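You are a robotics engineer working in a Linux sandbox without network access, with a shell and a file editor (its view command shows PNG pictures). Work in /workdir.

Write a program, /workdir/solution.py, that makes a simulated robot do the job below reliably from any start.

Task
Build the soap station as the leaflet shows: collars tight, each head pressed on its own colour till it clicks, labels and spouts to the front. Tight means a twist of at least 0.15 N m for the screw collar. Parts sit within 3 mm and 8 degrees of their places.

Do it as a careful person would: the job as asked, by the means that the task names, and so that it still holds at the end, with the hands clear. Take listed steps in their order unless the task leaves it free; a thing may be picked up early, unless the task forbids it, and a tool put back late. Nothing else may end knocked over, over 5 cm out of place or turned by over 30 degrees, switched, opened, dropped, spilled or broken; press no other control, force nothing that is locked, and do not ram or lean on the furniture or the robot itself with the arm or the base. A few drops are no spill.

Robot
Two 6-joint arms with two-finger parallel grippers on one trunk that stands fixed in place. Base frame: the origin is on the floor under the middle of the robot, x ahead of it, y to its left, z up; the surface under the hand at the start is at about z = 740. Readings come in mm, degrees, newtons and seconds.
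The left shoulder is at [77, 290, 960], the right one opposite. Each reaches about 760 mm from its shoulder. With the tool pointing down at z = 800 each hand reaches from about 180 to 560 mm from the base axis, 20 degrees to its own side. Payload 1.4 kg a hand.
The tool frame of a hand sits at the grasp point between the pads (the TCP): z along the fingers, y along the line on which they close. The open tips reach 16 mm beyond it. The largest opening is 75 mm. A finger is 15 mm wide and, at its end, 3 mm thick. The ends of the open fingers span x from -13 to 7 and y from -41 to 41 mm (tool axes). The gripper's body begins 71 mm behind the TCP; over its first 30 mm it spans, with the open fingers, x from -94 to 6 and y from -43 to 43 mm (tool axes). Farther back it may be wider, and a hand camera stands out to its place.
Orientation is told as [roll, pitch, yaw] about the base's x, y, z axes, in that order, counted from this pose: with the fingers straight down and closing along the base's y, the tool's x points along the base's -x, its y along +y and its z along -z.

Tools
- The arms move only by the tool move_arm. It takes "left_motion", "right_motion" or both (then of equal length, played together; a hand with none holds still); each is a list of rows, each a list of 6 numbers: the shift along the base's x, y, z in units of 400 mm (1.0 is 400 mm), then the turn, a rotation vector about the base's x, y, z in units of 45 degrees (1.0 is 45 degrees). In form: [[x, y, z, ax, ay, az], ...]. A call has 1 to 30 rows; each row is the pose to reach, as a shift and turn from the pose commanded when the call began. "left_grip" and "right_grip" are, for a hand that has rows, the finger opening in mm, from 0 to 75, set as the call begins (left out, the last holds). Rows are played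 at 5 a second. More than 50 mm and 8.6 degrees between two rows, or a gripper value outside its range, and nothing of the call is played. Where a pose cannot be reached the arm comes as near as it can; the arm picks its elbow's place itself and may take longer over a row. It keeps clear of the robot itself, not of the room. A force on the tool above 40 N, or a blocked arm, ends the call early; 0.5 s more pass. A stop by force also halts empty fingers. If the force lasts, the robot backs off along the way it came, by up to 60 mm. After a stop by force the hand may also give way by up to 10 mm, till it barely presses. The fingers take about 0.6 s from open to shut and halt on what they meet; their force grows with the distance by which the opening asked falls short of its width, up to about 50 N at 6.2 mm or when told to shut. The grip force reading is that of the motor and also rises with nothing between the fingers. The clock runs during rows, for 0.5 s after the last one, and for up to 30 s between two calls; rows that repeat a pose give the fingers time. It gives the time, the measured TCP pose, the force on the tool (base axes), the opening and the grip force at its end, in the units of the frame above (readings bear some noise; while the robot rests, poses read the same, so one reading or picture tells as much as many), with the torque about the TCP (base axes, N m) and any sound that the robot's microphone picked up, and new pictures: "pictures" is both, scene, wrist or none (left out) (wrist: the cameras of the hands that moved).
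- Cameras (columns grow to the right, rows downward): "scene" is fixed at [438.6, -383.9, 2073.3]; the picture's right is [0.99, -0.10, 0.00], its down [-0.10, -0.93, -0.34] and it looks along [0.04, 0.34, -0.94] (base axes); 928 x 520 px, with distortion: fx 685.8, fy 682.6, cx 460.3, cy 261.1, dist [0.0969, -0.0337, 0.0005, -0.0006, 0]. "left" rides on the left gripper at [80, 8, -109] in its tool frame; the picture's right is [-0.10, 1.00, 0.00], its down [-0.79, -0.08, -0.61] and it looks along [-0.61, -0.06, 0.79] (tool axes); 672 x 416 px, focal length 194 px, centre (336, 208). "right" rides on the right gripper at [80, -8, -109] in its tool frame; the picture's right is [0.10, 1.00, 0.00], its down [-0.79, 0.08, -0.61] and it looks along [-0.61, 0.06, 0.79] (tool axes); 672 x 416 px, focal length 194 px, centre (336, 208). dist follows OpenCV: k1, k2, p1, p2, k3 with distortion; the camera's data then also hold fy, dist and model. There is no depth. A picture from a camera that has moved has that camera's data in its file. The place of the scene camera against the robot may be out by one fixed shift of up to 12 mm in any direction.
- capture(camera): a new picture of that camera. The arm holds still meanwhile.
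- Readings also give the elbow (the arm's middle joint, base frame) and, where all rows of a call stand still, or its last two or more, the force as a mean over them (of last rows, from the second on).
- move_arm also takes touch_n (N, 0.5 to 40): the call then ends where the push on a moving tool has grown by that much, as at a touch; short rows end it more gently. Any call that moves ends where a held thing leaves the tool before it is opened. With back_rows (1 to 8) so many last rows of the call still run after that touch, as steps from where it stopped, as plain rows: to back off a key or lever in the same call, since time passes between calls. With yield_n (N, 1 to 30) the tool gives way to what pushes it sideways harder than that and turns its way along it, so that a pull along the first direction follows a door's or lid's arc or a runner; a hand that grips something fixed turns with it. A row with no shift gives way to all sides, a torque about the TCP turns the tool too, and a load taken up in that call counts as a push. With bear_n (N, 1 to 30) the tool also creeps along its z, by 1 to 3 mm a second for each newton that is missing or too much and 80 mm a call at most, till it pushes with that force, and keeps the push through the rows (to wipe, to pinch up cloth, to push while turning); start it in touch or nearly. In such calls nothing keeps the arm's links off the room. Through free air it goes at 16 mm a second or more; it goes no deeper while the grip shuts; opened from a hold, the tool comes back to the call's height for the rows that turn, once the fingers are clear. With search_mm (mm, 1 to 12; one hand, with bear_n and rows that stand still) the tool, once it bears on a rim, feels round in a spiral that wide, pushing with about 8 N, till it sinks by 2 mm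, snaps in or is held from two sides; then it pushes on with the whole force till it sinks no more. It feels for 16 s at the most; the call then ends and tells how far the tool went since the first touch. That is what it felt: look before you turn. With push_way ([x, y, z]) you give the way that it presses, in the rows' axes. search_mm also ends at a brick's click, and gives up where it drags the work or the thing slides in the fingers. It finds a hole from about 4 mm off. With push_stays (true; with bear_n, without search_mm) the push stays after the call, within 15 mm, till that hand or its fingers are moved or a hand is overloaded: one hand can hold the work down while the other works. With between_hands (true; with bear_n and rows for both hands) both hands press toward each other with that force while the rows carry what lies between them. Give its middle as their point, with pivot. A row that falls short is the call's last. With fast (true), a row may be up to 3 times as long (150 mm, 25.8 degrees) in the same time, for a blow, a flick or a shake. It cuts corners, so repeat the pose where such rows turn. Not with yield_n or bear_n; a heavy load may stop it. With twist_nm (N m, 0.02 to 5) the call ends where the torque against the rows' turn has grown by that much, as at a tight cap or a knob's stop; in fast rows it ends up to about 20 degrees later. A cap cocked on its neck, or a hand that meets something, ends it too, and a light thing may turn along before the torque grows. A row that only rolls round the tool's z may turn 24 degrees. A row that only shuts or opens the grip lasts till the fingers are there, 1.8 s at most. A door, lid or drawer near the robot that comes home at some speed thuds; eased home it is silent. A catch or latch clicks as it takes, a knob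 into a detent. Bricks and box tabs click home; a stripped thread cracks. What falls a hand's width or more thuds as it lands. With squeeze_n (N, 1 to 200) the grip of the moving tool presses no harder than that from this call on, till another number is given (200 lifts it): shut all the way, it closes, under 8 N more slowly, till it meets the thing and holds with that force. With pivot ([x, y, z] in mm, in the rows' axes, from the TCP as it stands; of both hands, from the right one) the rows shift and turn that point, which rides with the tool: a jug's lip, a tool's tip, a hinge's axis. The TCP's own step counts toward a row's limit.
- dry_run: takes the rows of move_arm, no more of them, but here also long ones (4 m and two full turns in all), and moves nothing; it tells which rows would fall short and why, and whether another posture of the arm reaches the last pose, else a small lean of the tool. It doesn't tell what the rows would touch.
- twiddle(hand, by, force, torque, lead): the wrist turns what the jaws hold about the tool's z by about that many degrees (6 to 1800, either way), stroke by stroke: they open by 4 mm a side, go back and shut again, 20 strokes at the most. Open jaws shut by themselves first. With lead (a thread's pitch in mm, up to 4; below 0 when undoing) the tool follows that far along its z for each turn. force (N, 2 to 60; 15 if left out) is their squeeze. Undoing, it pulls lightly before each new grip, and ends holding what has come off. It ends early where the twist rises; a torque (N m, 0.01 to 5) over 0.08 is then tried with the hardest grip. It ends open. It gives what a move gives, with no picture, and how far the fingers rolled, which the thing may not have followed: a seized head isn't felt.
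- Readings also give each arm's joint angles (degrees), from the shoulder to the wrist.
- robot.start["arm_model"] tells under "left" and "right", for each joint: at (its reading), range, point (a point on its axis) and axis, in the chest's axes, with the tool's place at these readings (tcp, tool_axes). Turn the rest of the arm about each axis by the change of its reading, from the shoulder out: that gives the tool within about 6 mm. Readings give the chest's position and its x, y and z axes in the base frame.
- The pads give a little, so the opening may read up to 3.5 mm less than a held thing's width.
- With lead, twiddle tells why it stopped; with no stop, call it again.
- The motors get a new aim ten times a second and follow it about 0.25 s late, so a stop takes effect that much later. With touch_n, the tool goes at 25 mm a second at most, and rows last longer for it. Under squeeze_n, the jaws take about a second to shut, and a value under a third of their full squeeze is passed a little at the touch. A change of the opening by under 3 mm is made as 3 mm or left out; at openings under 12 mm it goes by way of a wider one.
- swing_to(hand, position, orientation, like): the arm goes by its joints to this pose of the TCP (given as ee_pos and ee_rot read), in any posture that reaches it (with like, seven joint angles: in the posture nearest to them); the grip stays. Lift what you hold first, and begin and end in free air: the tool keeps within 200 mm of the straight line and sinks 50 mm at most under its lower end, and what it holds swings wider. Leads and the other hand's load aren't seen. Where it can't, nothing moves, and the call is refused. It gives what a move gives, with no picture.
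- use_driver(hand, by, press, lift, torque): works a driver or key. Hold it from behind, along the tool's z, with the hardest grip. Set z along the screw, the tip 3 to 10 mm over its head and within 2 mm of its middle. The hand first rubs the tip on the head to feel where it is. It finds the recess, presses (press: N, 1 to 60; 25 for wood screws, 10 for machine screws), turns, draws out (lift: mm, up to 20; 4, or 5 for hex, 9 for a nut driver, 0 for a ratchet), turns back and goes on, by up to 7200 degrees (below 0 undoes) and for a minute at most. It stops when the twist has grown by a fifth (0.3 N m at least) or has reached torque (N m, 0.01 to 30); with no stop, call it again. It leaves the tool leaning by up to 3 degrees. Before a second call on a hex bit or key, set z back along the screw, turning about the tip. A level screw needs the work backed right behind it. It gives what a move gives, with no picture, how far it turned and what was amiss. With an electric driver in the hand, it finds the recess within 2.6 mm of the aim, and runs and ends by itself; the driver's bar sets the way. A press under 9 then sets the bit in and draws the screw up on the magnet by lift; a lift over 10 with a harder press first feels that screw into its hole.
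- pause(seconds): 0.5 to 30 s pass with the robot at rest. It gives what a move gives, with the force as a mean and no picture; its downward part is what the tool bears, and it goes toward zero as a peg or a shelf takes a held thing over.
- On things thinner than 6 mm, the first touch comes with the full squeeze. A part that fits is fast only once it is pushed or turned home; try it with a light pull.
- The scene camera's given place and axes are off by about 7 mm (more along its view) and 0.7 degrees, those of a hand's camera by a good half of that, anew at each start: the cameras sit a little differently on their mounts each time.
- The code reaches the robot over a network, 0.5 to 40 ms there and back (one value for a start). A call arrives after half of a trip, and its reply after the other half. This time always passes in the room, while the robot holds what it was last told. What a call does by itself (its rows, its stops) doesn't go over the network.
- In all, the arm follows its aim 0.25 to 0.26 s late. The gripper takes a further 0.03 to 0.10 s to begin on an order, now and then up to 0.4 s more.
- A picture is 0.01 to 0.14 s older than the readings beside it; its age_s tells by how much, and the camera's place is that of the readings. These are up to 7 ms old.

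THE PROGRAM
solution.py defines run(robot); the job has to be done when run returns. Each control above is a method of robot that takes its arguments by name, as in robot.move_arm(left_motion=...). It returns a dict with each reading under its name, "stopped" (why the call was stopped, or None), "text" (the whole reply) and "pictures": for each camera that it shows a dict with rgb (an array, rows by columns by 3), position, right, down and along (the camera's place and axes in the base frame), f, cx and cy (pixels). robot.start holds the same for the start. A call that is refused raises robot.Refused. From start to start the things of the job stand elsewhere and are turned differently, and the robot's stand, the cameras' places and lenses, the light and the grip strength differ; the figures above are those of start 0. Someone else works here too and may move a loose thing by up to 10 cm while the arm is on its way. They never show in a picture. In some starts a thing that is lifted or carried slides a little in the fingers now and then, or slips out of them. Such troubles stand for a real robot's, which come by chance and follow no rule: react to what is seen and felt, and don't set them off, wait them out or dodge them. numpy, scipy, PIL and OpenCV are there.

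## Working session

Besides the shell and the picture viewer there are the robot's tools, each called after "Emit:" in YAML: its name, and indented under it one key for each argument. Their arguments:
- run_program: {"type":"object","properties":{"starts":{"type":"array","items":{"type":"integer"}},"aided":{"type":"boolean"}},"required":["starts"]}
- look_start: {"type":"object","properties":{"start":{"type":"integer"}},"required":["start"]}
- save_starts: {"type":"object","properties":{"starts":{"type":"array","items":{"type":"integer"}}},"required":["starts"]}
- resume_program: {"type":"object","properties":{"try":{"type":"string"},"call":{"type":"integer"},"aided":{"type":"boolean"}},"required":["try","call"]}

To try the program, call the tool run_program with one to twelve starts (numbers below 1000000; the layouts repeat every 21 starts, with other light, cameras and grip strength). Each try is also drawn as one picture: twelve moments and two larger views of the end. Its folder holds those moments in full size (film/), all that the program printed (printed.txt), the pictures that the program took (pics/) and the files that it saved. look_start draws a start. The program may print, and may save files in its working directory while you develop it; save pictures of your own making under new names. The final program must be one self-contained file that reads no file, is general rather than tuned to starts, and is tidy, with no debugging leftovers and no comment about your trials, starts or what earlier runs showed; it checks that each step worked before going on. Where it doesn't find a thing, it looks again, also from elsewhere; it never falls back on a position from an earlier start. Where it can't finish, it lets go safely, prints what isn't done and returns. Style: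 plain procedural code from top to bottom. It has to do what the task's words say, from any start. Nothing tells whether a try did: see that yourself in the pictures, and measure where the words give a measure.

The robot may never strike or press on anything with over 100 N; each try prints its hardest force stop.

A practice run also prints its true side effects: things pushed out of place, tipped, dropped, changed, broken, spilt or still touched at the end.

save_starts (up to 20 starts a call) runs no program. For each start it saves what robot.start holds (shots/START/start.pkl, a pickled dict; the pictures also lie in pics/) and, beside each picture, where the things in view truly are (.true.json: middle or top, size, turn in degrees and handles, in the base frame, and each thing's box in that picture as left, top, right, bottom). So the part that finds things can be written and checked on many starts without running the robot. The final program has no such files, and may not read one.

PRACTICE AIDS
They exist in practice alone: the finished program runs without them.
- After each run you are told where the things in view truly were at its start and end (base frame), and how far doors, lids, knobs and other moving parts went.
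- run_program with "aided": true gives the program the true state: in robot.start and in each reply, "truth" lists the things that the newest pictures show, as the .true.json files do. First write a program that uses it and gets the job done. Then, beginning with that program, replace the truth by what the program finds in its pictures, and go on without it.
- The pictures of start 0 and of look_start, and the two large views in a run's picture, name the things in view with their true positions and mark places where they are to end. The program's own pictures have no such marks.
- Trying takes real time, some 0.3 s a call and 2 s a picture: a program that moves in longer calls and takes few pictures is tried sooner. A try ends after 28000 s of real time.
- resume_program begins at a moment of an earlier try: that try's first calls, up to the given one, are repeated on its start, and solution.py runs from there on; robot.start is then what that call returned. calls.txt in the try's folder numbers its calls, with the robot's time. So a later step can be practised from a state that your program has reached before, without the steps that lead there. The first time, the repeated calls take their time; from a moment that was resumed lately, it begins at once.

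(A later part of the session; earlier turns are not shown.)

```bash
cd /workdir && cat src/70_job.py
```

```text
# ---------------------------------------------------------------- taking and putting

SQUEEZE = dict(bottle=25, bar=50, insert=30, collar=35, head=50)
SEATS = dict(bottle=FLOOR, bar=BAR_SEAT, insert=FLOOR + NECK_TOP, collar=118.0, head=152.0)
LOWEST = dict(bottle=-1, bar=3, insert=-1, collar=8, head=0)           # how far a part is lowered, above its seat
FAR_ENOUGH = dict(bottle=8, bar=14, insert=12, collar=22, head=5)      # held back above this, it has not gone in
LOOSE = dict(collar=6.0, head=2.0)                                     # how high it rests until it is fastened


def lost(thing):
    """Forget where a thing is, with all that sits on it, and give the trouble to raise."""
    set_pose(THINGS[thing['base'] or thing['name']], None)
    return Trouble(f"the {thing['name']} is no longer where it was")


def take_stock(view, point):
    """Make sure that the things near a point have not been moved."""
    for thing in on_the_table():
        if math.dist(thing['pose'][:2, 3], point[:2]) < thing['size'] + 130 and is_gone(view, thing):
            raise lost(thing)


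def check_label(view, thing):
    """Make sure that a view agrees with where a bottle's label is taken to be."""
    votes = front_votes(thing, view)
    if votes[0] < votes.max() - 0.5:
        thing.update(base=None, seat=None, seen=True, votes=0)
        make_sure_of_front(thing, [view])
        raise Trouble(f"the label of the {thing['name']} is on another side")


def see_loose(view, thing, pose, doubt, slide=0):
    """Correct the pose of a thing that is to be taken. Gives the pose and the doubt that is left.

    Close up, without a slide, it may show too poorly for that and yet be there.
    """
    base = THINGS[thing['base'] or thing['name']]
    members = [(other, inverse(thing['seat']) @ seat) for other, seat in group(base)] if thing['base'] else group(base)
    result = fit_things(view, members, pose, doubt, slide=slide)
    if result['share'] < 0.25 and result['length'] > 40:
        result = fit_things(view, members, pose, doubt, slide=21, sway=(0.7, 4))
    if result['share'] > 0.25 and apart(result['pose'], thing['pose']) < 20:
        return result['pose'], result['doubt']
    if slide or looks_bare(view, thing):
        raise lost(thing)
    return pose, doubt


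def see_held(view, slack=1):
    """Correct the grasp by a picture: the thing may have sunk or swung between the fingers, a big one also shifted.

    Gives how far it has sunk.
    """
    arm, thing = ARMS[view['hand']], THINGS[view['held']]
    pose = camera(view) @ inverse(arm['grasp'] @ arm['mount'])
    pads = arm['grasp'] @ shift(z=8)
    swing = (6, 4, 8) if thing['kind'] == 'bar' else (0.5, 3, 0.5)
    doubt = (spread((*swing, 0.8, 0.4, 0.8), pads) + spread((0, 0, 3, 0, 0, 4), shift(*pads[:3, 3]))
             + spread((0, 0, 0, slack, 0, slack), pads) * (thing['size'] > 110))
    result = fit_thing(view, thing, doubt, pose, sway=(0, 0), slide=9)
    if result['share'] < 0.42 and result['length'] > 40 and thing['size'] > 60:
        others = [fit_thing(view, thing, doubt, raised(pose @ pads @ turn('y', swung) @ inverse(pads), -sunk), sway=(0, 0), slide=9)
                  for sunk, swung in itertools.product((0, 10, 20, 30), (0, -10, 10, -22, 22))]
        best = max(others, key=lambda other: other['share'] * (other['length'] > 30))
        result = best if best['share'] > max(0.36, result['share'] + 0.1) else result
    if result['share'] < 0.3:
        return 0
    view['grasp'] = arm['grasp'] = inverse(arm['mount'] @ result['in_camera'])
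    return ((pose - result['pose']) @ pads)[2, 3]


def holds(hand):
    return JOB['reply'][hand + '_opening'] > 6


def shut(hand, thing, grip, squeeze):
    play(hand, [], grip=0, rest=6, squeeze_n=squeeze)
    if not (holds(hand) and grip['width'] * 0.7 - 3 < JOB['reply'][hand + '_opening'] < grip['width'] + 6):
        play(hand, [], grip=grip['opening'], rest=3)
        raise Trouble(f"the fingers missed the {thing['name']}")


def let_go(hand, rise):
    """Open the fingers and go up."""
    T = tool(hand)
    play(hand, [], grip=min(75, JOB['reply'][hand + '_opening'] + 12), rest=4)
    ARMS[hand].update(held=None, grasp=None)
    glide(hand, lifted(T, rise))


def take(hand, thing, grip):
    arm, lift = ARMS[hand], LIFT[thing['kind']]
    thing['tried'].append((hand, thing['pose'] @ grip['pose']))
    travel(hand, lifted(thing['pose'] @ grip['pose'], min(lift, 70)), grip['opening'])
    view = look(hand)
    take_stock(view, thing['pose'][:3, 3])
    eye = inverse(thing['pose']) @ camera(view)
    pose, doubt = see_loose(view, thing, thing['pose'], on_table(thing['pose'], 4, 3) + spread((0.3, 0.3, 0.3, 1, 1, 1), eye)
                            + spread((0, 0, 0, 0, 0, 2), inverse(upright(thing['pose'], 0)) @ thing['pose']), slide=12)
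    if thing['kind'] == 'bottle':
        check_label(view, thing)
    if thing['kind'] == 'bar' and len(thing['tried']) < 3 and ends_amiss(view, pose) > 13:
        raise lost(thing)
    for attempt in range(3):
        descend(hand, pose @ grip['pose'], 9)
        pose, doubt = see_loose(look(hand), thing, pose, doubt)
        miss = (inverse(pose @ grip['pose']) @ tool(hand))[:3, 3]
        if np.abs(miss).max() < 2.5:
            break
    if np.abs(miss).max() > 6:
        raise Trouble(f"the fingers do not get to the {thing['name']}")
    shut(hand, thing, grip, SQUEEZE[thing['kind']])
    miss = inverse(pose @ grip['pose']) @ tool(hand)
    arm.update(held=thing['name'], grasp=grip['held'] @ miss @ shift(y=-miss[1, 3]))
    thing.update(hand=hand, seen=False, pose=pose @ grip['pose'] @ inverse(grip['held']))
    glide(hand, lifted(tool(hand), lift))
    if not holds(hand):
        raise dropped(hand)
    if see_held(look(hand), 4 if grip['skew'] else 1) > 12:
        raise Trouble(f"the {thing['name']} has slid down in the fingers")


def lower(hand, T, start, end, run_up=12):
    """Go down towards a pose, from one height above it to another, until something holds the tool back."""
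    descend(hand, raised(T, start), run_up)
    for height in np.linspace(start, end, math.ceil((start - end) / 4) + 1)[1:]:
        nudge(hand, raised(T, height))
        lag = -shortfall(hand, raised(T, height))[5]
        if lag > 4.5:
            nudge(hand, raised(T, height + lag - 1))
            return


def wiggle(hand, T):
    """Sway the tool while it bears lightly, for as long as that brings it down towards a pose."""
    before, level = math.inf, -shortfall(hand, T)[5]
    while level < before - 2:
        low = braced(hand, raised(T, max(0, level - 5)), 3)
        play(hand, [shift(*low[:3, 3]) @ shift(6 * math.cos(a), 6 * math.sin(a)) @ turn('z', 2 * math.sin(1.5 * a))
                    @ shift(*-low[:3, 3]) @ low for a in np.linspace(0, 4 * math.pi, 25)] + [low])
        before, level = level, -shortfall(hand, T)[5]
    nudge(hand, raised(T, level - 1))


def beside(T, ahead, aside):
    """A level shift, ahead and aside as a tool with this pose points."""
    return shift(*moved(turn('z', yaw_of(T)), (ahead, aside, 0)))


def work_in(hand, T):
    """Lower the bar, whose holes have little play. While it is held back, lift it a little and come down again nearby."""
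    start, run_up = ENTRY['bar'], 12
    for offset in ((0, 0), (-1.5, 0), (0, 1.5), (0, -1.5), (1.5, 0), (-2, 2), (-2, -2), (2, 2), (2, -2)):
        lower(hand, beside(T, *offset) @ T, start, LOWEST['bar'], run_up)
        if -shortfall(hand, T)[5] < 21:   # it is past the necks
            wiggle(hand, T)
        if -shortfall(hand, T)[5] < 11:
            break
        start, run_up = 3 - shortfall(hand, T)[5], 6


def feel_in(hand, T, start, end):
    """Lower an insert from one height above a pose to another. While it is held back, come down again nearby.

    Its distance from the camera is least sure. Gives the shift that let it in.
    """
    for offset in ((0, 0), (-4, 0), (4, 0), (0, -3), (0, 3), (-8, 0), (8, 0)):
        lower(hand, beside(T, *offset) @ T, start, end, 6)
        if -shortfall(hand, T)[5] < end + 9:
            return beside(T, *offset)
        nudge(hand, raised(beside(T, *offset) @ T, start + 4))
    glide(hand, raised(T, HOVER['insert']))
    raise Trouble(f"the {ARMS[hand]['held']} does not go in")


def set_down(hand, pose):
    """Put the held thing down on its way, or back where it came from."""
    thing = THINGS[ARMS[hand]['held']]
    travel(hand, lifted(pose @ ARMS[hand]['grasp'], LIFT[thing['kind']]))
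    see_held(look(hand))
    lower(hand, pose @ ARMS[hand]['grasp'], 10, -6)
    if apart(pose, thing['pose']) > 1:
        thing.update(base=None, seat=None)
    thing.update(hand=None, pose=pose, last=pose)
    let_go(hand, LIFT[thing['kind']])


def see_station(view, station=None, doubt=None):
    """Where the holder lies for this hand in this posture, and the doubt about it. An earlier result may be given."""
    holder = THINGS['holder']
    if station is not None:
        result = fit_things(view, group(holder), station, doubt, sway=(0.2, 1.2))
        if result['share'] > 0.2 or not any(looks_bare(view, thing) for thing, _ in group(holder) if thing['kind'] == 'bottle'):
            return result['pose'], result['doubt']
    for sway, slide in (((0.5, 2.5), 6), ((1.5, 6), 21)):
        result = fit_things(view, group(holder), holder['pose'], spread(np.full(6, 0.01)), sway=sway, slide=slide)
        if result['share'] > 0.25 or result['length'] < 25:
            return result['pose'], result['doubt']
    raise lost(holder)


def see_place(view, station, seat):
    """Where a part is to go: the bottle and what is already on it have some play."""
    stack = [(thing, inverse(seat) @ place) for thing, place in group(THINGS['holder'])[1:]
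             if thing['kind'] in ('bottle', 'collar') and abs(place[0, 3] - seat[0, 3]) < 10]
    if not stack:
        return station @ seat
    return fit_things(view, stack, station @ seat, spread((0.2, 0.2, 0.5, 0.6, 0.6, 0.1)), sway=(0, 0))['pose']


def viewpoints(hand, goal):
    """From where a seat is looked at, as shifts of the held part from its goal; the last is straight above it.

    The bar hides the holder unless it is held aside, and a hand that leans far has to draw back to see it.
    """
    arm = ARMS[hand]
    kind, T = THINGS[arm['held']]['kind'], goal @ arm['grasp']
    if kind == 'bar':
        return [shift(*goal[:3, 1] * aside) @ shift(z=height) for aside, height in ((-40, 42), (40, 42), (0, 35))
                if not aside or leeway(hand, shift(*goal[:3, 1] * aside) @ raised(T, height)) > 2]
    if kind != 'insert':
        return [shift(z=HOVER[kind])]
    points, first = np.vstack([hand_points(hand, 13), load_points(hand)]), shift(z=HOVER[kind])
    for back in range(30, 151, 30):
        farther = shift(*-T[:2, 2] * back, HOVER[kind] + 5)
        if in_sight(hand, first @ T, moved(goal, (0, 0, -12))) or leeway(hand, farther @ T) < 3:
            break
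        first = farther if clearance(arm_points(hand, farther @ T, points)) > 8 else first
    return [first, shift(z=45)]


def line_up(hand, seat):
    """Bring the held part over its seat by what the camera shows. Gives the pose that it is to have."""
    arm = ARMS[hand]
    kind = THINGS[arm['held']]['kind']
    station, doubt, goal = None, None, THINGS['holder']['pose'] @ seat
    for offset in viewpoints(hand, goal):
        if station is None:
            travel(hand, offset @ goal @ arm['grasp'])
        else:
            glide(hand, raised(goal @ arm['grasp'], HOVER[kind]))
            if kind == 'insert':
                goal = feel_in(hand, goal @ arm['grasp'], 97, 81) @ goal
            glide(hand, offset @ goal @ arm['grasp'])
        view = look(hand)
        see_held(view)
        station, doubt = see_station(view, station, doubt)
        goal = station @ seat if kind == 'bar' else see_place(view, station, seat)
    glide(hand, offset @ goal @ arm['grasp'])
    return goal


def note_in_place(thing, seat):
    """Take a part to be in its seat, as yet unchecked and unfastened."""
    thing.update(hand=None, seen=False, fast=thing['kind'] not in LOOSE, clicked=False, turned=0, tried=[])
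    set_seat(thing, THINGS['holder'], raised(seat, LOOSE.get(thing['kind'], 0)))


def put(hand, seat):
    """Lower the held part into or onto its place and let it go. If it is held back, try a little to each side."""
    arm = ARMS[hand]
    thing = THINGS[arm['held']]
    kind = thing['kind']
    for offset in ((0, 0), (2, 0), (-2, 0), (0, 0), (0, 2), (0, -2)):
        goal = line_up(hand, seat)
        if kind == 'bar':
            work_in(hand, goal @ arm['grasp'])
        elif kind == 'insert':
            feel_in(hand, goal @ arm['grasp'], ENTRY[kind], LOWEST[kind])
        else:
            goal = beside(goal @ arm['grasp'], *offset) @ goal
            lower(hand, goal @ arm['grasp'], ENTRY[kind], LOWEST[kind])
        see_held(look(hand))
        ends = [(x, 0, 0) for x in ((-122, 122) if kind == 'bar' else (0,))]
        if moved(inverse(goal) @ tool(hand) @ inverse(arm['grasp']), ends)[:, 2].max() < FAR_ENOUGH[kind]:
            note_in_place(thing, seat)
            let_go(hand, 70 if kind == 'bottle' else 50)
            return
        glide(hand, raised(goal @ arm['grasp'], HOVER[kind]))
    raise Trouble(f"the {thing['name']} does not go in")


def see_seated(view, thing, seat):
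    """Where a seat is for this hand, and the turn and shift by which the part on it is off; None if that doesn't show."""
    goal = see_station(view)[0] @ seat
    tip = 1 if thing['kind'] in LOOSE else 2
    result = fit_thing(view, thing, spread((tip, tip, 5, 1, 1, 6)), goal @ inverse(seat) @ thing['seat'], sway=(0, 0), slide=12)
    return goal, untwist(inverse(goal) @ result['pose']) if result['share'] > 0.33 else None


def check(thing, seat):
    """Make sure that a part sits in its place, as far down as it should by now; if not, note where it is."""
    holder, hand, last = THINGS['holder'], min(SIDE, key=lambda hand: apart(tool(hand), thing['pose'])), None
    for view in itertools.chain([look(hand)], views_of(thing['pose'][:3, 3], count=3)):
        error = see_seated(view, thing, seat)[1]
        if error is None:
            continue
        last, room = error, 3 if thing['fast'] else 3 + 3 * LOOSE[thing['kind']]
        if (np.abs(error[:2]).max() < 6 and np.hypot(*error[3:5]) < 3 and -4 < error[5] < room
                and (abs(error[2]) < 5 or not thing['fast'] or thing['kind'] in ('insert', 'collar'))):
            if thing['kind'] == 'bottle':
                check_label(view, thing)
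            thing['seen'] = True
            return
    if thing['clicked'] or thing['turned']:
        thing.update(seen=True, fast=False)
    else:
        thing.update(base=None, seat=None, seen=True)
        set_pose(thing, None if last is None else holder['pose'] @ seat @ twist(last))
    raise Trouble(f"the {thing['name']} does not sit right")


# ---------------------------------------------------------------- fastening

def collar_grip(pose, yaw, lean):
    return shift(*pose[:3, 3]) @ grip_at((0, 0, 0), yaw, lean, 33, 0, 4.5)['pose']


def plan_strokes(thing):
    """The hand, the lean and the first and last yaw for the longest clockwise strokes on a collar."""
    best = None
    for hand, lean in itertools.product(SIDE, (0, 10, 20, 30, 40)):
        yaws = as_polar(hand, thing['pose'])[0] + np.arange(100, -101, -5)
        points = hand_points(hand, 45)
        poses = [collar_grip(raised(thing['pose'], -LOOSE['collar']), yaw, lean) for yaw in yaws]
        fine = [min(leeway(hand, T), leeway(hand, raised(T, 50))) > 6
                and clearance(arm_points(hand, T, points), [thing['name']]) > 3.5 for T in poses]
        runs, count = ndimage.label(fine)
        for part in (yaws[runs == number + 1] for number in range(count)):
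            merit = np.ptp(part) - 1.5 * lean - apart(tool(hand), thing['pose']) / 15
            if np.ptp(part) >= 30 and (best is None or merit > best[0]):
                best = merit, hand, lean, part[0], part[-1]
    if best is None:
        raise Stuck(f"the {thing['name']} can't be turned")
    return best[1:]


def tighten(thing, seat):
    """Screw a collar down, stroke by stroke, until the twist has risen well above what is asked."""
    def twist_now():
        return JOB['reply'][hand + '_torque'][2]

    hand, lean, first, last = plan_strokes(thing)
    travel(hand, raised(collar_grip(thing['pose'], first, lean), 42), 45)
    goal, error = see_seated(look(hand), thing, seat)
    pose = goal @ shift(*np.clip(thing['seat'][:3, 3] - seat[:3, 3] if error is None else error[3:], (-2, -2, 0), (2, 2, 8)))
    descend(hand, collar_grip(pose, first, lean), 9)
    levels = []
    while thing['turned'] < 1800:
        shut(hand, thing, dict(width=33, opening=45), 50)
        yaw, careful = first, 0
        while yaw > last:
            step = min(4 if careful else 40, yaw - last)
            pose[2, 3] = max(goal[2, 3], pose[2, 3] - step * 3 / 360)
            poses = [raised(collar_grip(pose, yaw - step * share, lean), -3) for share in np.linspace(0, 1, int(step / 8) + 2)[1:]]
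            stopped = play(hand, poses, may_stop=True, **({} if careful else dict(twist_nm=0.22)))
            reached = yaw + wrapped(as_polar(hand, tool(hand))[[0, 3]].sum() - yaw) if stopped else yaw - step
            thing['turned'], yaw = thing['turned'] + max(yaw - reached, 1), reached
            level = np.median(levels) if levels else 0.0
            if careful and twist_now() > level + 0.33:
                nudge(hand, collar_grip(pose, yaw + 6, lean))
                let_go(hand, 50)
                thing.update(seen=False, fast=True)
                set_seat(thing, THINGS['holder'], seat)
                return
            if stopped or twist_now() > level + 0.2:
                careful = 6
            elif not careful:
                levels.append(twist_now())
            careful = max(0, careful - 1)
        play(hand, [], grip=45, rest=4)
        play(hand, [collar_grip(pose, yaw, lean) for yaw in np.linspace(last, first, int((first - last) / 8) + 2)])
    thing.update(base=None, seat=None)
    raise Trouble(f"the {thing['name']} does not get tight")


def push_down(hand, T):
    """Push down from a pose, ever harder, until there is a click. Tells whether there was one.

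    A head does not click while it sits askew, so under a hard push it is rocked to and fro.
    """
    idle, push = JOB['reply'][hand + '_contact_force'][2], 0
    for depth in range(3, 70, 3):
        for rock in (0, 3, 6, 9, 3, -3, -6, -9, -3) if idle + push > 30 else (0,):
            rocked = T @ shift(z=8) @ turn('y', rock) @ shift(z=-8)
            stopped = nudge(hand, braced(hand, raised(rocked, -depth), push), may_stop=True)
            if 'snap' in str(JOB['reply'].get('heard')):
                return True
            if stopped or np.linalg.norm(shortfall(hand, rocked)[3:5]) > 14:
                return False
        push = JOB['reply'][hand + '_contact_force'][2] - idle
        push = push + 2 if push > 4 else 0
    return False


def press(thing, seat):
    """Take hold of a head on its stem, turn its spout to the front and push until it clicks."""
    options = usable(thing, [thing['pose']], 'take')
    if not options:
        raise Stuck(f"the {thing['name']} can't be pressed")
    _, hand, number, _ = options[0]
    grip = GRIPS['head'][number]
    thing['tried'].append((hand, thing['pose'] @ grip['pose']))
    travel(hand, raised(thing['pose'] @ grip['pose'], LIFT['head']), grip['opening'])
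    goal, error = see_seated(look(hand), thing, seat)
    if error is None:
        thing['seen'] = False
        raise Trouble(f"the {thing['name']} does not show on its stem")
    goal = goal @ shift(*error[3:])
    descend(hand, goal @ turn('z', error[2]) @ grip['pose'], 9)
    shut(hand, thing, grip, SQUEEZE['head'])
    T = goal @ grip['pose']
    nudge(hand, T)
    thing['clicked'] = thing['clicked'] or push_down(hand, T)
    glide(hand, raised(T, -3), 6)
    let_go(hand, 50)
    if not thing['clicked']:
        raise Trouble(f"the {thing['name']} does not click")
    thing.update(seen=False, fast=True)
    set_seat(thing, THINGS['holder'], seat)


# ---------------------------------------------------------------- the job

def empty_hands():
    """Put back what a hand still holds, and open fingers that are shut on something that stays."""
    for hand, arm in ARMS.items():
        if arm['held'] and not holds(hand):
            raise dropped(hand)
        if arm['held']:
            set_down(hand, THINGS[arm['held']]['pose'])
        elif arm['shut']:
            let_go(hand, 50)


def back_off():
    """Take empty hands straight up from between the things."""
    for hand, arm in ARMS.items():
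        T = tool(hand)
        rises = [rise for rise in (60, 40, 20) if leeway(hand, lifted(T, rise)) > 0 and T[2, 3] + rise < TABLE + 230]
        if rises and not arm['held'] and not arm['shut']:
            glide(hand, lifted(T, rises[0]), may_stop=True)


def recover(kind, seat, bumped):
    """Empty the hands, and look round after a bump or a loss. A part let go right over its seat may well have gone in."""
    empty_hands()
    for thing in on_the_table():
        if (thing['kind'] == kind and not thing['seen']
                and math.dist(thing['last'][:2, 3], (THINGS['holder']['last'] @ seat)[:2, 3]) < 15):
            note_in_place(thing, seat)
    if bumped or any(thing['pose'] is None for thing in on_the_table()):
        look_round()


def part_at(kind, x):
    """The part of this kind that is in or on the pocket at x, or None."""
    return next((thing for thing, seat in group(THINGS['holder']) if thing['kind'] == kind and abs(seat[0, 3] - x) < 1), None)


def bring(kind, colour, seat):
    """Carry a fitting part to a seat on the holder, or first to a better place on the table.

    Parts that are alike are shared out so that each empty pocket gets a handy one.
    """
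    holder = THINGS['holder']
    parts = [thing for thing in THINGS.values()
             if thing['kind'] == kind and thing['base'] != 'holder' and thing['colour'] in (None, colour)]
    seats = [seat] + [shift(x, 0, seat[2, 3]) for x in (-PITCH, 0, PITCH) if x != seat[0, 3] and not part_at(kind, x)]
    plans = [[plan_carry(thing, holder['pose'] @ place) for thing in parts] for place in seats[:len(parts)]]
    costs = np.array([[plan['cost'] + 8 * ('relay' in plan) if plan else 1000.0 for plan in row] for row in plans])
    costs[0] *= 1.01
    number = linear_sum_assignment(costs)[1][0]
    plan, thing = plans[0][number], parts[number]
    if plan is None:
        raise Trouble(f'no {kind} for the {colour} pocket can be brought')
    thing['pose'] = plan['start']
    take(plan['hand'], thing, plan['grip'])
    if 'relay' not in plan:
        put(plan['hand'], inverse(holder['pose']) @ plan['goal'])
        return
    set_down(plan['hand'], plan['goal'])
    if front_in_doubt(thing):
        make_sure_of_front(thing, [look(plan['hand'])])


def fit_part(kind, colour, x):
    """Bring, check and fasten one part, and deal with what goes wrong on the way. Tells whether it is done."""
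    seat, troubles, bumped = shift(x, 0, SEATS[kind]), 0, False
    for step in range(14):
        try:
            recover(kind, seat, bumped)
            bumped = False
            thing = part_at(kind, x)
            if thing is None:
                bring(kind, colour, seat)
            elif not thing['seen']:
                check(thing, upright(thing['seat'], SEATS[kind]))
            elif not thing['fast']:
                (tighten if kind == 'collar' else press)(thing, upright(thing['seat'], SEATS[kind]))
            else:
                return True
        except Trouble as trouble:
            print(f'Trouble: {trouble}')
            troubles, bumped = troubles + 1, bool(JOB['reply']['stopped'])
            back_off()
            if troubles == 4:
                break
    return False


def assemble():
    """Do the leaflet's steps in their order, the farthest pocket first. At the end of a step its parts are gone over again."""
    pockets = sorted(zip(COLOURS, (-PITCH, 0, PITCH)),
                     key=lambda pocket: -np.linalg.norm(moved(THINGS['holder']['pose'], (pocket[1], 0, 0))))
    for kind in SEATS:
        places = [('middle', 0)] if kind == 'bar' else pockets
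        for colour, x in places:
            fit_part(kind, colour, x)
        for thing, _ in group(THINGS['holder']):
            thing['seen'] = thing['seen'] and thing['kind'] != kind
        left = [colour for colour, x in places if not fit_part(kind, colour, x)]
        if left:
            raise Stuck(f'the {kind} for the {left[0]} pocket could not be fitted')


def run(robot):
    begin(robot)
    try:
        survey()
        assemble()
    except (Trouble, Stuck) as reason:
        print(f'Not done: {reason}, and the steps after it are left')
    for step in (empty_hands, lambda: park('left'), lambda: park('right')):
        try:
            step()
        except Trouble as trouble:
            print(f'Not done: {trouble}')
```

```bash
cd /workdir && cat src/10_poses.py src/20_shapes.py
```

```text
"""Build the soap station: bottles, locking bar, pump inserts, collars, pump heads.

Lengths are in mm and angles in degrees; a pose is a 4x4 matrix. Things are found by laying
models of their shapes on the hand cameras' pictures. The holder also serves as the gauge by
which the arms' readings are corrected.
"""
import itertools
import math

import cv2
import numpy as np
from scipy import ndimage
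from scipy.interpolate import interp1d
from scipy.linalg import block_diag
from scipy.optimize import least_squares, linear_sum_assignment
from scipy.spatial import ConvexHull
from scipy.spatial.transform import Rotation

TABLE = 740.0
SIDE = {'left': 1.0, 'right': -1.0}
COLOURS = ('purple', 'orange', 'teal')

JOB = {}      # the robot and its latest reply
ARMS = {}     # for each hand: its errors, its camera's mount, its command, what it holds
THINGS = {}   # for each thing that has been found: its kind, shape and pose


class Trouble(Exception):
    """A step did not work; it may be tried again."""


class Stuck(Exception):
    """The job can't be finished."""


# ---------------------------------------------------------------- poses

DOWN = np.diag([-1.0, 1.0, -1.0, 1.0])


def shift(x=0.0, y=0.0, z=0.0):
    T = np.eye(4)
    T[:3, 3] = x, y, z
    return T


def turn(axis, angle):
    i, j = {'x': (1, 2), 'y': (2, 0), 'z': (0, 1)}[axis]
    c, s = math.cos(math.radians(angle)), math.sin(math.radians(angle))
    T = np.eye(4)
    T[i, i], T[i, j], T[j, i], T[j, j] = c, -s, s, c
    return T


def inverse(T):
    back = np.eye(4)
    back[:3, :3] = T[:3, :3].T
    back[:3, 3] = -T[:3, :3].T @ T[:3, 3]
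    return back


def twist(six):
    """The pose for a rotation vector and a shift."""
    T = shift(*six[3:])
    T[:3, :3] = cv2.Rodrigues(np.radians(np.array(six[:3], float)))[0]
    return T


def untwist(T):
    return np.r_[Rotation.from_matrix(T[:3, :3]).as_rotvec(degrees=True), T[:3, 3]]


def moved(T, points):
    return np.asarray(points, float) @ T[:3, :3].T + T[:3, 3]


def wrapped(angle, period=360.0):
    return (angle + period / 2) % period - period / 2


def heading(T):
    return math.degrees(math.atan2(T[1, 0], T[0, 0]))


def yaw_of(T):
    """Which way a tool faces, told by its closing line, which stays level however far it leans."""
    return math.degrees(math.atan2(-T[0, 1], T[1, 1]))


def slant(T):
    """How far a pose's z is from upright."""
    return math.degrees(math.acos(np.clip(T[2, 2], -1, 1)))


def upright(T, z):
    return shift(T[0, 3], T[1, 3], z) @ turn('z', heading(T))


def raised(T, by):
    return shift(z=by) @ T


def apart(A, B):
    return float(np.linalg.norm(A[:3, 3] - B[:3, 3]))


def aim(point, yaw, lean=0.0, tilt=0.0):
    """A tool pose. Lean tips the fingers away from the camera, tilt along their closing line."""
    return shift(*point) @ turn('z', yaw) @ turn('y', -lean) @ turn('x', tilt) @ DOWN


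def spread(sigmas, frame=np.eye(4)):
    """The covariance of a small twist, given its deviations in a frame with this pose."""
    R, (x, y, z) = frame[:3, :3], frame[:3, 3]
    lever = np.radians(np.array([[0, -z, y], [z, 0, -x], [-y, x, 0]]))
    carry = np.block([[R, np.zeros((3, 3))], [lever @ R, R]])
    return carry @ np.diag(np.square(sigmas)) @ carry.T


# ---------------------------------------------------------------- the arms' geometry

JOINTS_LOW = np.array([-148, -88, 14, -88, 2, -118.0])
JOINTS_HIGH = np.array([173, 118, 175, 88, 178, 118.0])
UPPER_ARM, FOREARM = 264.0, math.hypot(245, 60)


def shoulder(hand):
    return shift(60, 300 * SIDE[hand], 960)


def from_wrist(hand, q):
    """The tool's pose from the middle of the wrist."""
    s = SIDE[hand]
    return turn('z', s * (q[4] - 90)) @ turn('x', -s * q[5]) @ shift(166.3, 0, -44) @ turn('y', 90)


def forward(hand, q):
    """The tool's pose, from the shoulder, for six joint angles."""
    return (turn('z', -SIDE[hand] * q[0]) @ shift(20) @ turn('y', q[1]) @ shift(z=UPPER_ARM) @ turn('y', q[2] - 90)
            @ shift(245, 0, 60) @ turn('y', q[3]) @ shift(74) @ from_wrist(hand, q))


def backward(hand, T):
    """The joint angles for a tool pose given from the shoulder, and the reach left over."""
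    s = SIDE[hand]
    wrist = T[:3, 3] - T[:3, :3] @ (44, 0, 166.3)
    azimuth = math.degrees(math.atan2(wrist[1], wrist[0]))
    local = turn('z', -azimuth) @ T
    yaw = math.degrees(math.asin(max(-1.0, min(1.0, local[1, 2]))))
    pitch = math.atan2(-local[2, 2], local[0, 2])
    out = math.hypot(wrist[0], wrist[1]) - 20 - 74 * math.cos(pitch)
    up = wrist[2] + 74 * math.sin(pitch)
    span = math.hypot(out, up)
    bend = math.acos(max(-1.0, min(1.0, (span ** 2 - UPPER_ARM ** 2 - FOREARM ** 2) / (2 * UPPER_ARM * FOREARM))))
    lift = math.atan2(out, up) - math.atan2(FOREARM * math.sin(bend), UPPER_ARM + FOREARM * math.cos(bend))
    lift, elbow, pitch = map(math.degrees, (lift, bend + math.atan2(60, 245), pitch))
    rest = turn('z', -yaw) @ turn('y', -pitch) @ local
    roll = math.degrees(math.atan2(rest[2, 1], rest[1, 1]))
    q = np.array([-s * azimuth, lift, elbow, pitch - lift - elbow + 90, 90 + s * yaw, -s * roll])
    return q, UPPER_ARM + FOREARM - span


def true_pose(hand, q, errors):
    """Where the tool truly is. The errors are those of the joints, the shoulder and the tool."""
    return shoulder(hand) @ twist(errors[6:12]) @ forward(hand, q + errors[:6]) @ twist(errors[12:])


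def set_errors(hand, errors):
    ARMS[hand].update(errors=errors, from_room=inverse(shoulder(hand) @ twist(errors[6:12])),
                      from_tool=inverse(twist(errors[12:])))


def joints_for(hand, T):
    """The joint readings at which the tool truly has this pose, and the reach left over."""
    arm = ARMS[hand]
    q, spare = backward(hand, arm['from_room'] @ T @ arm['from_tool'])
    return q - arm['errors'][:6], spare


def leeway(hand, T):
    """How well a pose is within the arm's range, as read and in truth: the least margin, in mm or degrees."""
    q, spare = joints_for(hand, T)
    true_q, true_spare = backward(hand, inverse(shoulder(hand)) @ T)
    return min(spare, true_spare + 4, (q - JOINTS_LOW).min(), (JOINTS_HIGH - q).min(),
               (true_q - JOINTS_LOW)[3:].min() + 1, (JOINTS_HIGH - true_q)[3:].min() + 1)


def read_pose(hand):
    reply = JOB['reply']
    roll, pitch, yaw = reply[hand + '_ee_rot']
    return aim(reply[hand + '_ee_pos'], yaw, -pitch, roll)


def read_joints(hand):
    return backward(hand, inverse(shoulder(hand)) @ read_pose(hand))[0]


def tool(hand):
    return true_pose(hand, read_joints(hand), ARMS[hand]['errors'])
# ---------------------------------------------------------------- shapes

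FLOOR = 12.0          # the holder's floor above the table
PITCH = 75.0          # from one pocket to the next
NECK_TOP = 118.0      # above a bottle's foot
BAR_HOLE = 14.3
BAR_SEAT = 102.0      # the posts' shoulders above the table


def solid(corners, paint, step=3.0, holes=()):
    """A convex solid with points along its edges and the normals of the faces that meet there.

    Holes, as (x, radius), go right through it along z.
    """
    corners = np.array(corners, float)
    hull = ConvexHull(corners)
    samples = []
    for face, (triangle, neighbours) in enumerate(zip(hull.simplices, hull.neighbors)):
        for k, other in enumerate(neighbours):
            first, second = hull.equations[face, :3], hull.equations[other, :3]
            if other > face and first @ second < 0.9999:
                a, b = corners[np.delete(triangle, k)]
                length = np.linalg.norm(b - a)
                count = max(1, round(length / step))
                samples += [np.r_[a + (b - a) * (i + 0.5) / count, (b - a) / length, first, second, length / count]
                            for i in range(count)]
    for (x, radius), (z, up) in itertools.product(holes, ((corners[:, 2].min(), -1), (corners[:, 2].max(), 1))):
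        count = round(radius * 5)
        for c, s in ((math.cos(a), math.sin(a)) for a in np.arange(count) * 2 * math.pi / count):
            samples.append(np.r_[x + radius * c, radius * s, z, -s, c, 0, 0, 0, up, -c, -s, 0, 2 * math.pi / 5])
    samples = np.array(samples)
    middle = (corners.min(0) + corners.max(0)) / 2
    return dict(paint=paint, holes=holes, corners=corners[hull.vertices], planes=np.unique(hull.equations.round(6), axis=0),
                middle=middle, radius=np.linalg.norm(corners - middle, axis=1).max(), points=samples[:, :3],
                tangents=samples[:, 3:6], first=samples[:, 6:9], second=samples[:, 9:12], lengths=samples[:, 12])


def box(xs, ys, zs, paint):
    return solid(list(itertools.product(xs, ys, zs)), paint)


def lathe(profile, paint, x=0.0, y=0.0, sides=20):
    """A round solid from (radius, height) pairs."""
    widen = 2 / (1 + math.cos(math.pi / sides))
    return solid([(x + widen * r * math.cos(a), y + widen * r * math.sin(a), z) for r, z in profile
                  for a in np.arange(sides) * 2 * math.pi / sides], paint, 2.0)


def disc(radius, z, paint, x=0.0):
    return lathe([(radius, z), (radius, z + 0.1)], paint, x)


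def holder_shape():
    """The front, with the name plates, is towards -y."""
    shape = [box((-136.5, 136.5), (-42.8, 42.8), (FLOOR - 0.3, FLOOR), 'steel')]
    wall = [(25.2, FLOOR), (29.5, FLOOR), (29.5, FLOOR + 24.1), (25.2, FLOOR + 21.6)]
    for x, colour in zip((-PITCH, 0, PITCH), COLOURS):
        for yaw in (0, 90, 180, 270):
            shape.append(solid(moved(shift(x) @ turn('z', yaw), [(u, s * u, z) for u, z in wall for s in (-1, 1)]),
                               'black'))
        shape.append(box((x - 23.3, x + 23.3), (-29.8, -29.5), (FLOOR + 1.5, FLOOR + 18), colour))
    for x in (-122, 122):
        shape.append(lathe([(7, FLOOR), (7, BAR_SEAT)], 'post', x))
        shape.append(lathe([(4, BAR_SEAT), (4, 116.3), (2, 118.3)], 'post', x))
    return shape


def bottle_shape(colour):
    """The label is towards -y."""
    corner = [(20.7 + 3 * math.cos(a) - inset, 20.7 + 3 * math.sin(a) - inset, z) for a in np.radians([0, 45, 90])
              for z, inset in ((0, 1.5), (2, 0), (87.5, 0), (89.5, 1.5))]
    return [solid(np.vstack([moved(turn('z', yaw), corner) for yaw in (0, 90, 180, 270)]), colour),
            lathe([(12, 89.5), (12, NECK_TOP + 0.3)], colour), disc(8.5, NECK_TOP + 0.3, 'hole'),
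            box((-19.5, 19.5), (-23.9, -23.7), (33, 77), 'label')]


def insert_shape():
    """Heights count from the underside of the flange."""
    return [lathe([(11.9, 0), (11.9, 2)], 'white'), lathe([(6.35, 2), (6.35, 18)], 'white'),
            lathe([(3.25, 18), (3.25, 31.4)], 'white'), lathe([(2.7, -31), (7, -26.5), (7, 0)], 'white'),
            lathe([(2.7, -95), (2.7, -31)], 'white')]


def collar_shape():
    return [lathe([(16.5, 0), (16.5, 17), (15.7, 18)], 'chrome'), disc(15.7, 18, 'mirror'), disc(7.3, 18.1, 'bore'),
            disc(12.8, -0.1, 'bore')]


def head_shape(colour):
    """The spout is towards -y."""
    return [lathe([(11.1, 0.2), (11.1, 10.2)], colour), lathe([(13.2, 10.2), (13.2, 16.5), (12.2, 17.5)], colour),
            box((-3.8, 3.8), (-39.7, 0), (12.4, 16.7), colour), disc(3.6, 0.1, 'hole')]


def bar_shape():
    return [solid(list(itertools.product((-135, 135), (-20.8, 20.8), (0, 10.9))), 'black',
                  holes=[(x, BAR_HOLE) for x in (-PITCH, 0, PITCH)])]


def rest_shape():
    return [box((-106, 106), (-6, 6), (0, 12), 'wood')] + [box((x - 6, x + 6), (-30, 30), (0, 12), 'wood')
                                                           for x in (-100, 100)]


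def block_shape():
    return [box((-90, 90), (-27.5, 27.5), (0, 100), 'wood')]


def leaflet_shape():
    """It leans back, towards +y, from its lower edge."""
    return [box((-210, 210), (0, 30), (0, 3), 'paper'),
            solid([(x, y, z) for x in (-210, 210) for y, z in ((0, 0), (135, 265), (135, 0))], 'label', 9)]


def stand_shape():
    return [box((-62, 163), (-433, 433), (790, 858), 'black')]


# The room that each kind takes up, as upright prisms with rounded corners:
# x, y, half length, half width, corner radius, bottom, top.
BULK = dict(
    holder=[(0, 0, 137, 43, 0, 0, FLOOR), (0, 0, 105, 30, 0, 0, 37),
            (-122, 0, 7, 7, 7, 0, BAR_SEAT), (122, 0, 7, 7, 7, 0, BAR_SEAT),
            (-122, 0, 4, 4, 4, 0, 119), (122, 0, 4, 4, 4, 0, 119)],
    bottle=[(0, 0, 24, 24, 3, 0, 89.5), (0, 0, 12, 12, 12, 0, NECK_TOP)],
    bar=[(0, 0, 135, 21, 0, 0, 11)],
    rest=[(0, 0, 106, 6, 0, 0, 12), (-100, 0, 6, 30, 0, 0, 12), (100, 0, 6, 30, 0, 0, 12)],
    block=[(0, 0, 90, 27.5, 0, 0, 100)],
    leaflet=[(0, z / 2 + 50, 220, 60, 0, z, z + 45) for z in range(0, 270, 45)],
    stand=[(50, 0, 112, 432, 0, 790, 858), (60, 300, 50, 50, 50, 850, 1010), (60, -300, 50, 50, 50, 850, 1010)],
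    insert=[(0, 0, 12, 12, 12, 0, 2), (0, 0, 6.5, 6.5, 6.5, -95, 18.5), (0, 0, 3.5, 3.5, 3.5, 0, 31.5)],
    collar=[(0, 0, 16.5, 16.5, 16.5, 0, 18)],
    head=[(0, 0, 13.5, 13.5, 13.5, 0, 18), (0, -20, 4, 20, 0, 12, 17)])

# A finger from its tip back, as (z, least x, thickness); its flat side is at x = 7.5.
FINGER = ((17, -7, 2.5), (-13, -28, 6.5), (-54, -88, 24), (-71, -92, 24))

# The fingers' outlines as the left hand's camera sees them, in the tool's axes with the jaws shut.
FINGER_OUTLINES = {
    -1: [(-27.2, -23.7, -61.7), (7.3, -23.9, -61.6), (7.6, -23.5, -54), (7.6, -6.4, -13.4), (7.3, -2.1, 11.6),
         (5.5, -1.4, 18.5), (-6.7, -0.3, 15.2), (-50.7, -2.7, -34.6)],
    1: [(-42, 1, -25.2), (-7.1, -0.7, 14.6), (3.6, 0.1, 18), (6.7, 1.4, 14.3), (7.4, 6, -13.5),
        (7.1, 21.6, -50.1), (4.6, 23.5, -68.5), (-37.3, 24.8, -67.5)]}


def finger_shape(side, grown=0.0):
    return [solid([(x, side * y, z + grown) for z, back, thick in pair for x in (back - grown, 7.5 + grown)
                   for y in (-grown, thick + grown)], 'hand') for pair in zip(FINGER, FINGER[1:])]


def corners_of(shape):
    return np.vstack([piece['corners'] for piece in shape])


def skin(shape, step):
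    """Points all over the solids of a shape, about a step apart."""
    points = []
    for piece in shape:
        for a, b, c in piece['corners'][ConvexHull(piece['corners']).simplices]:
            n = int(max(np.linalg.norm(b - a), np.linalg.norm(c - a), np.linalg.norm(c - b)) / step * 2) + 1
            points += [a + (b - a) * i / n + (c - a) * j / n for i in range(n + 1) for j in range(n + 1 - i)]
    points = np.vstack([corners_of(shape), points])
    return points[np.unique(np.round(points / step), axis=0, return_index=True)[1]]


PALM = [box((-94, 8), (-45, 45), (-101, -66), 'hand'), lathe([(31, -240), (31, -101)], 'hand', -44, 0, 10)]
FINGER_MASKS = {side: finger_shape(side, 1.2) for side in (-1, 1)}
FINGER_SKINS = {side: np.vstack([skin(finger_shape(side)[:1], 4), skin(finger_shape(side)[1:], 9)]) for side in (-1, 1)}
PALM_SKINS = {hand: skin(PALM + [box((-15, 75), (3 * s, 13 * s), (-131, -117), 'hand'),
                                 box((73, 100), (-5 * s, 21 * s), (-131, -103), 'hand')], 13)
              for hand, s in SIDE.items()}
WRIST_SKIN = np.vstack([skin([lathe([(32, 25), (32, 91)], 'hand', sides=10)], 13),
                        moved(shift(-74) @ turn('x', 90), skin([lathe([(35, -38), (35, 38)], 'hand', sides=10)], 15))])
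FOREARM_SKIN = skin([box((-200, -30), (-28, 28), (-28, 28), 'hand')], 18)


def add_thing(name, kind, pose=None, colour=None):
    """Note a thing. Its pose is None while it is not known. It may sit on a base; its seat is its pose there."""
    shapes = dict(holder=holder_shape, bottle=bottle_shape, bar=bar_shape, rest=rest_shape, block=block_shape,
                  insert=insert_shape, collar=collar_shape, head=head_shape, leaflet=leaflet_shape, stand=stand_shape)
    shape = shapes[kind](colour) if colour else shapes[kind]()
    size = np.linalg.norm(corners_of(shape), axis=1).max()
    THINGS[name] = dict(name=name, kind=kind, colour=colour, shape=shape, size=size, pose=pose, last=pose,
                        skin=skin(shape, 9), hand=None, base=None, seat=None, seen=False, votes=0, tried=[])
    return THINGS[name]


def group(base):
    """A thing and all that sits on it, each with its pose on the base."""
    return [(base, np.eye(4))] + [(thing, thing['seat']) for thing in THINGS.values() if thing['base'] == base['name']]


def set_pose(base, pose):
    for thing, seat in group(base):
        thing['pose'] = None if pose is None else pose @ seat
        thing['last'] = thing['last'] if pose is None else thing['pose']


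def set_seat(thing, base, seat):
    thing.update(base=base['name'], seat=seat)
    set_pose(base, base['pose'])
```

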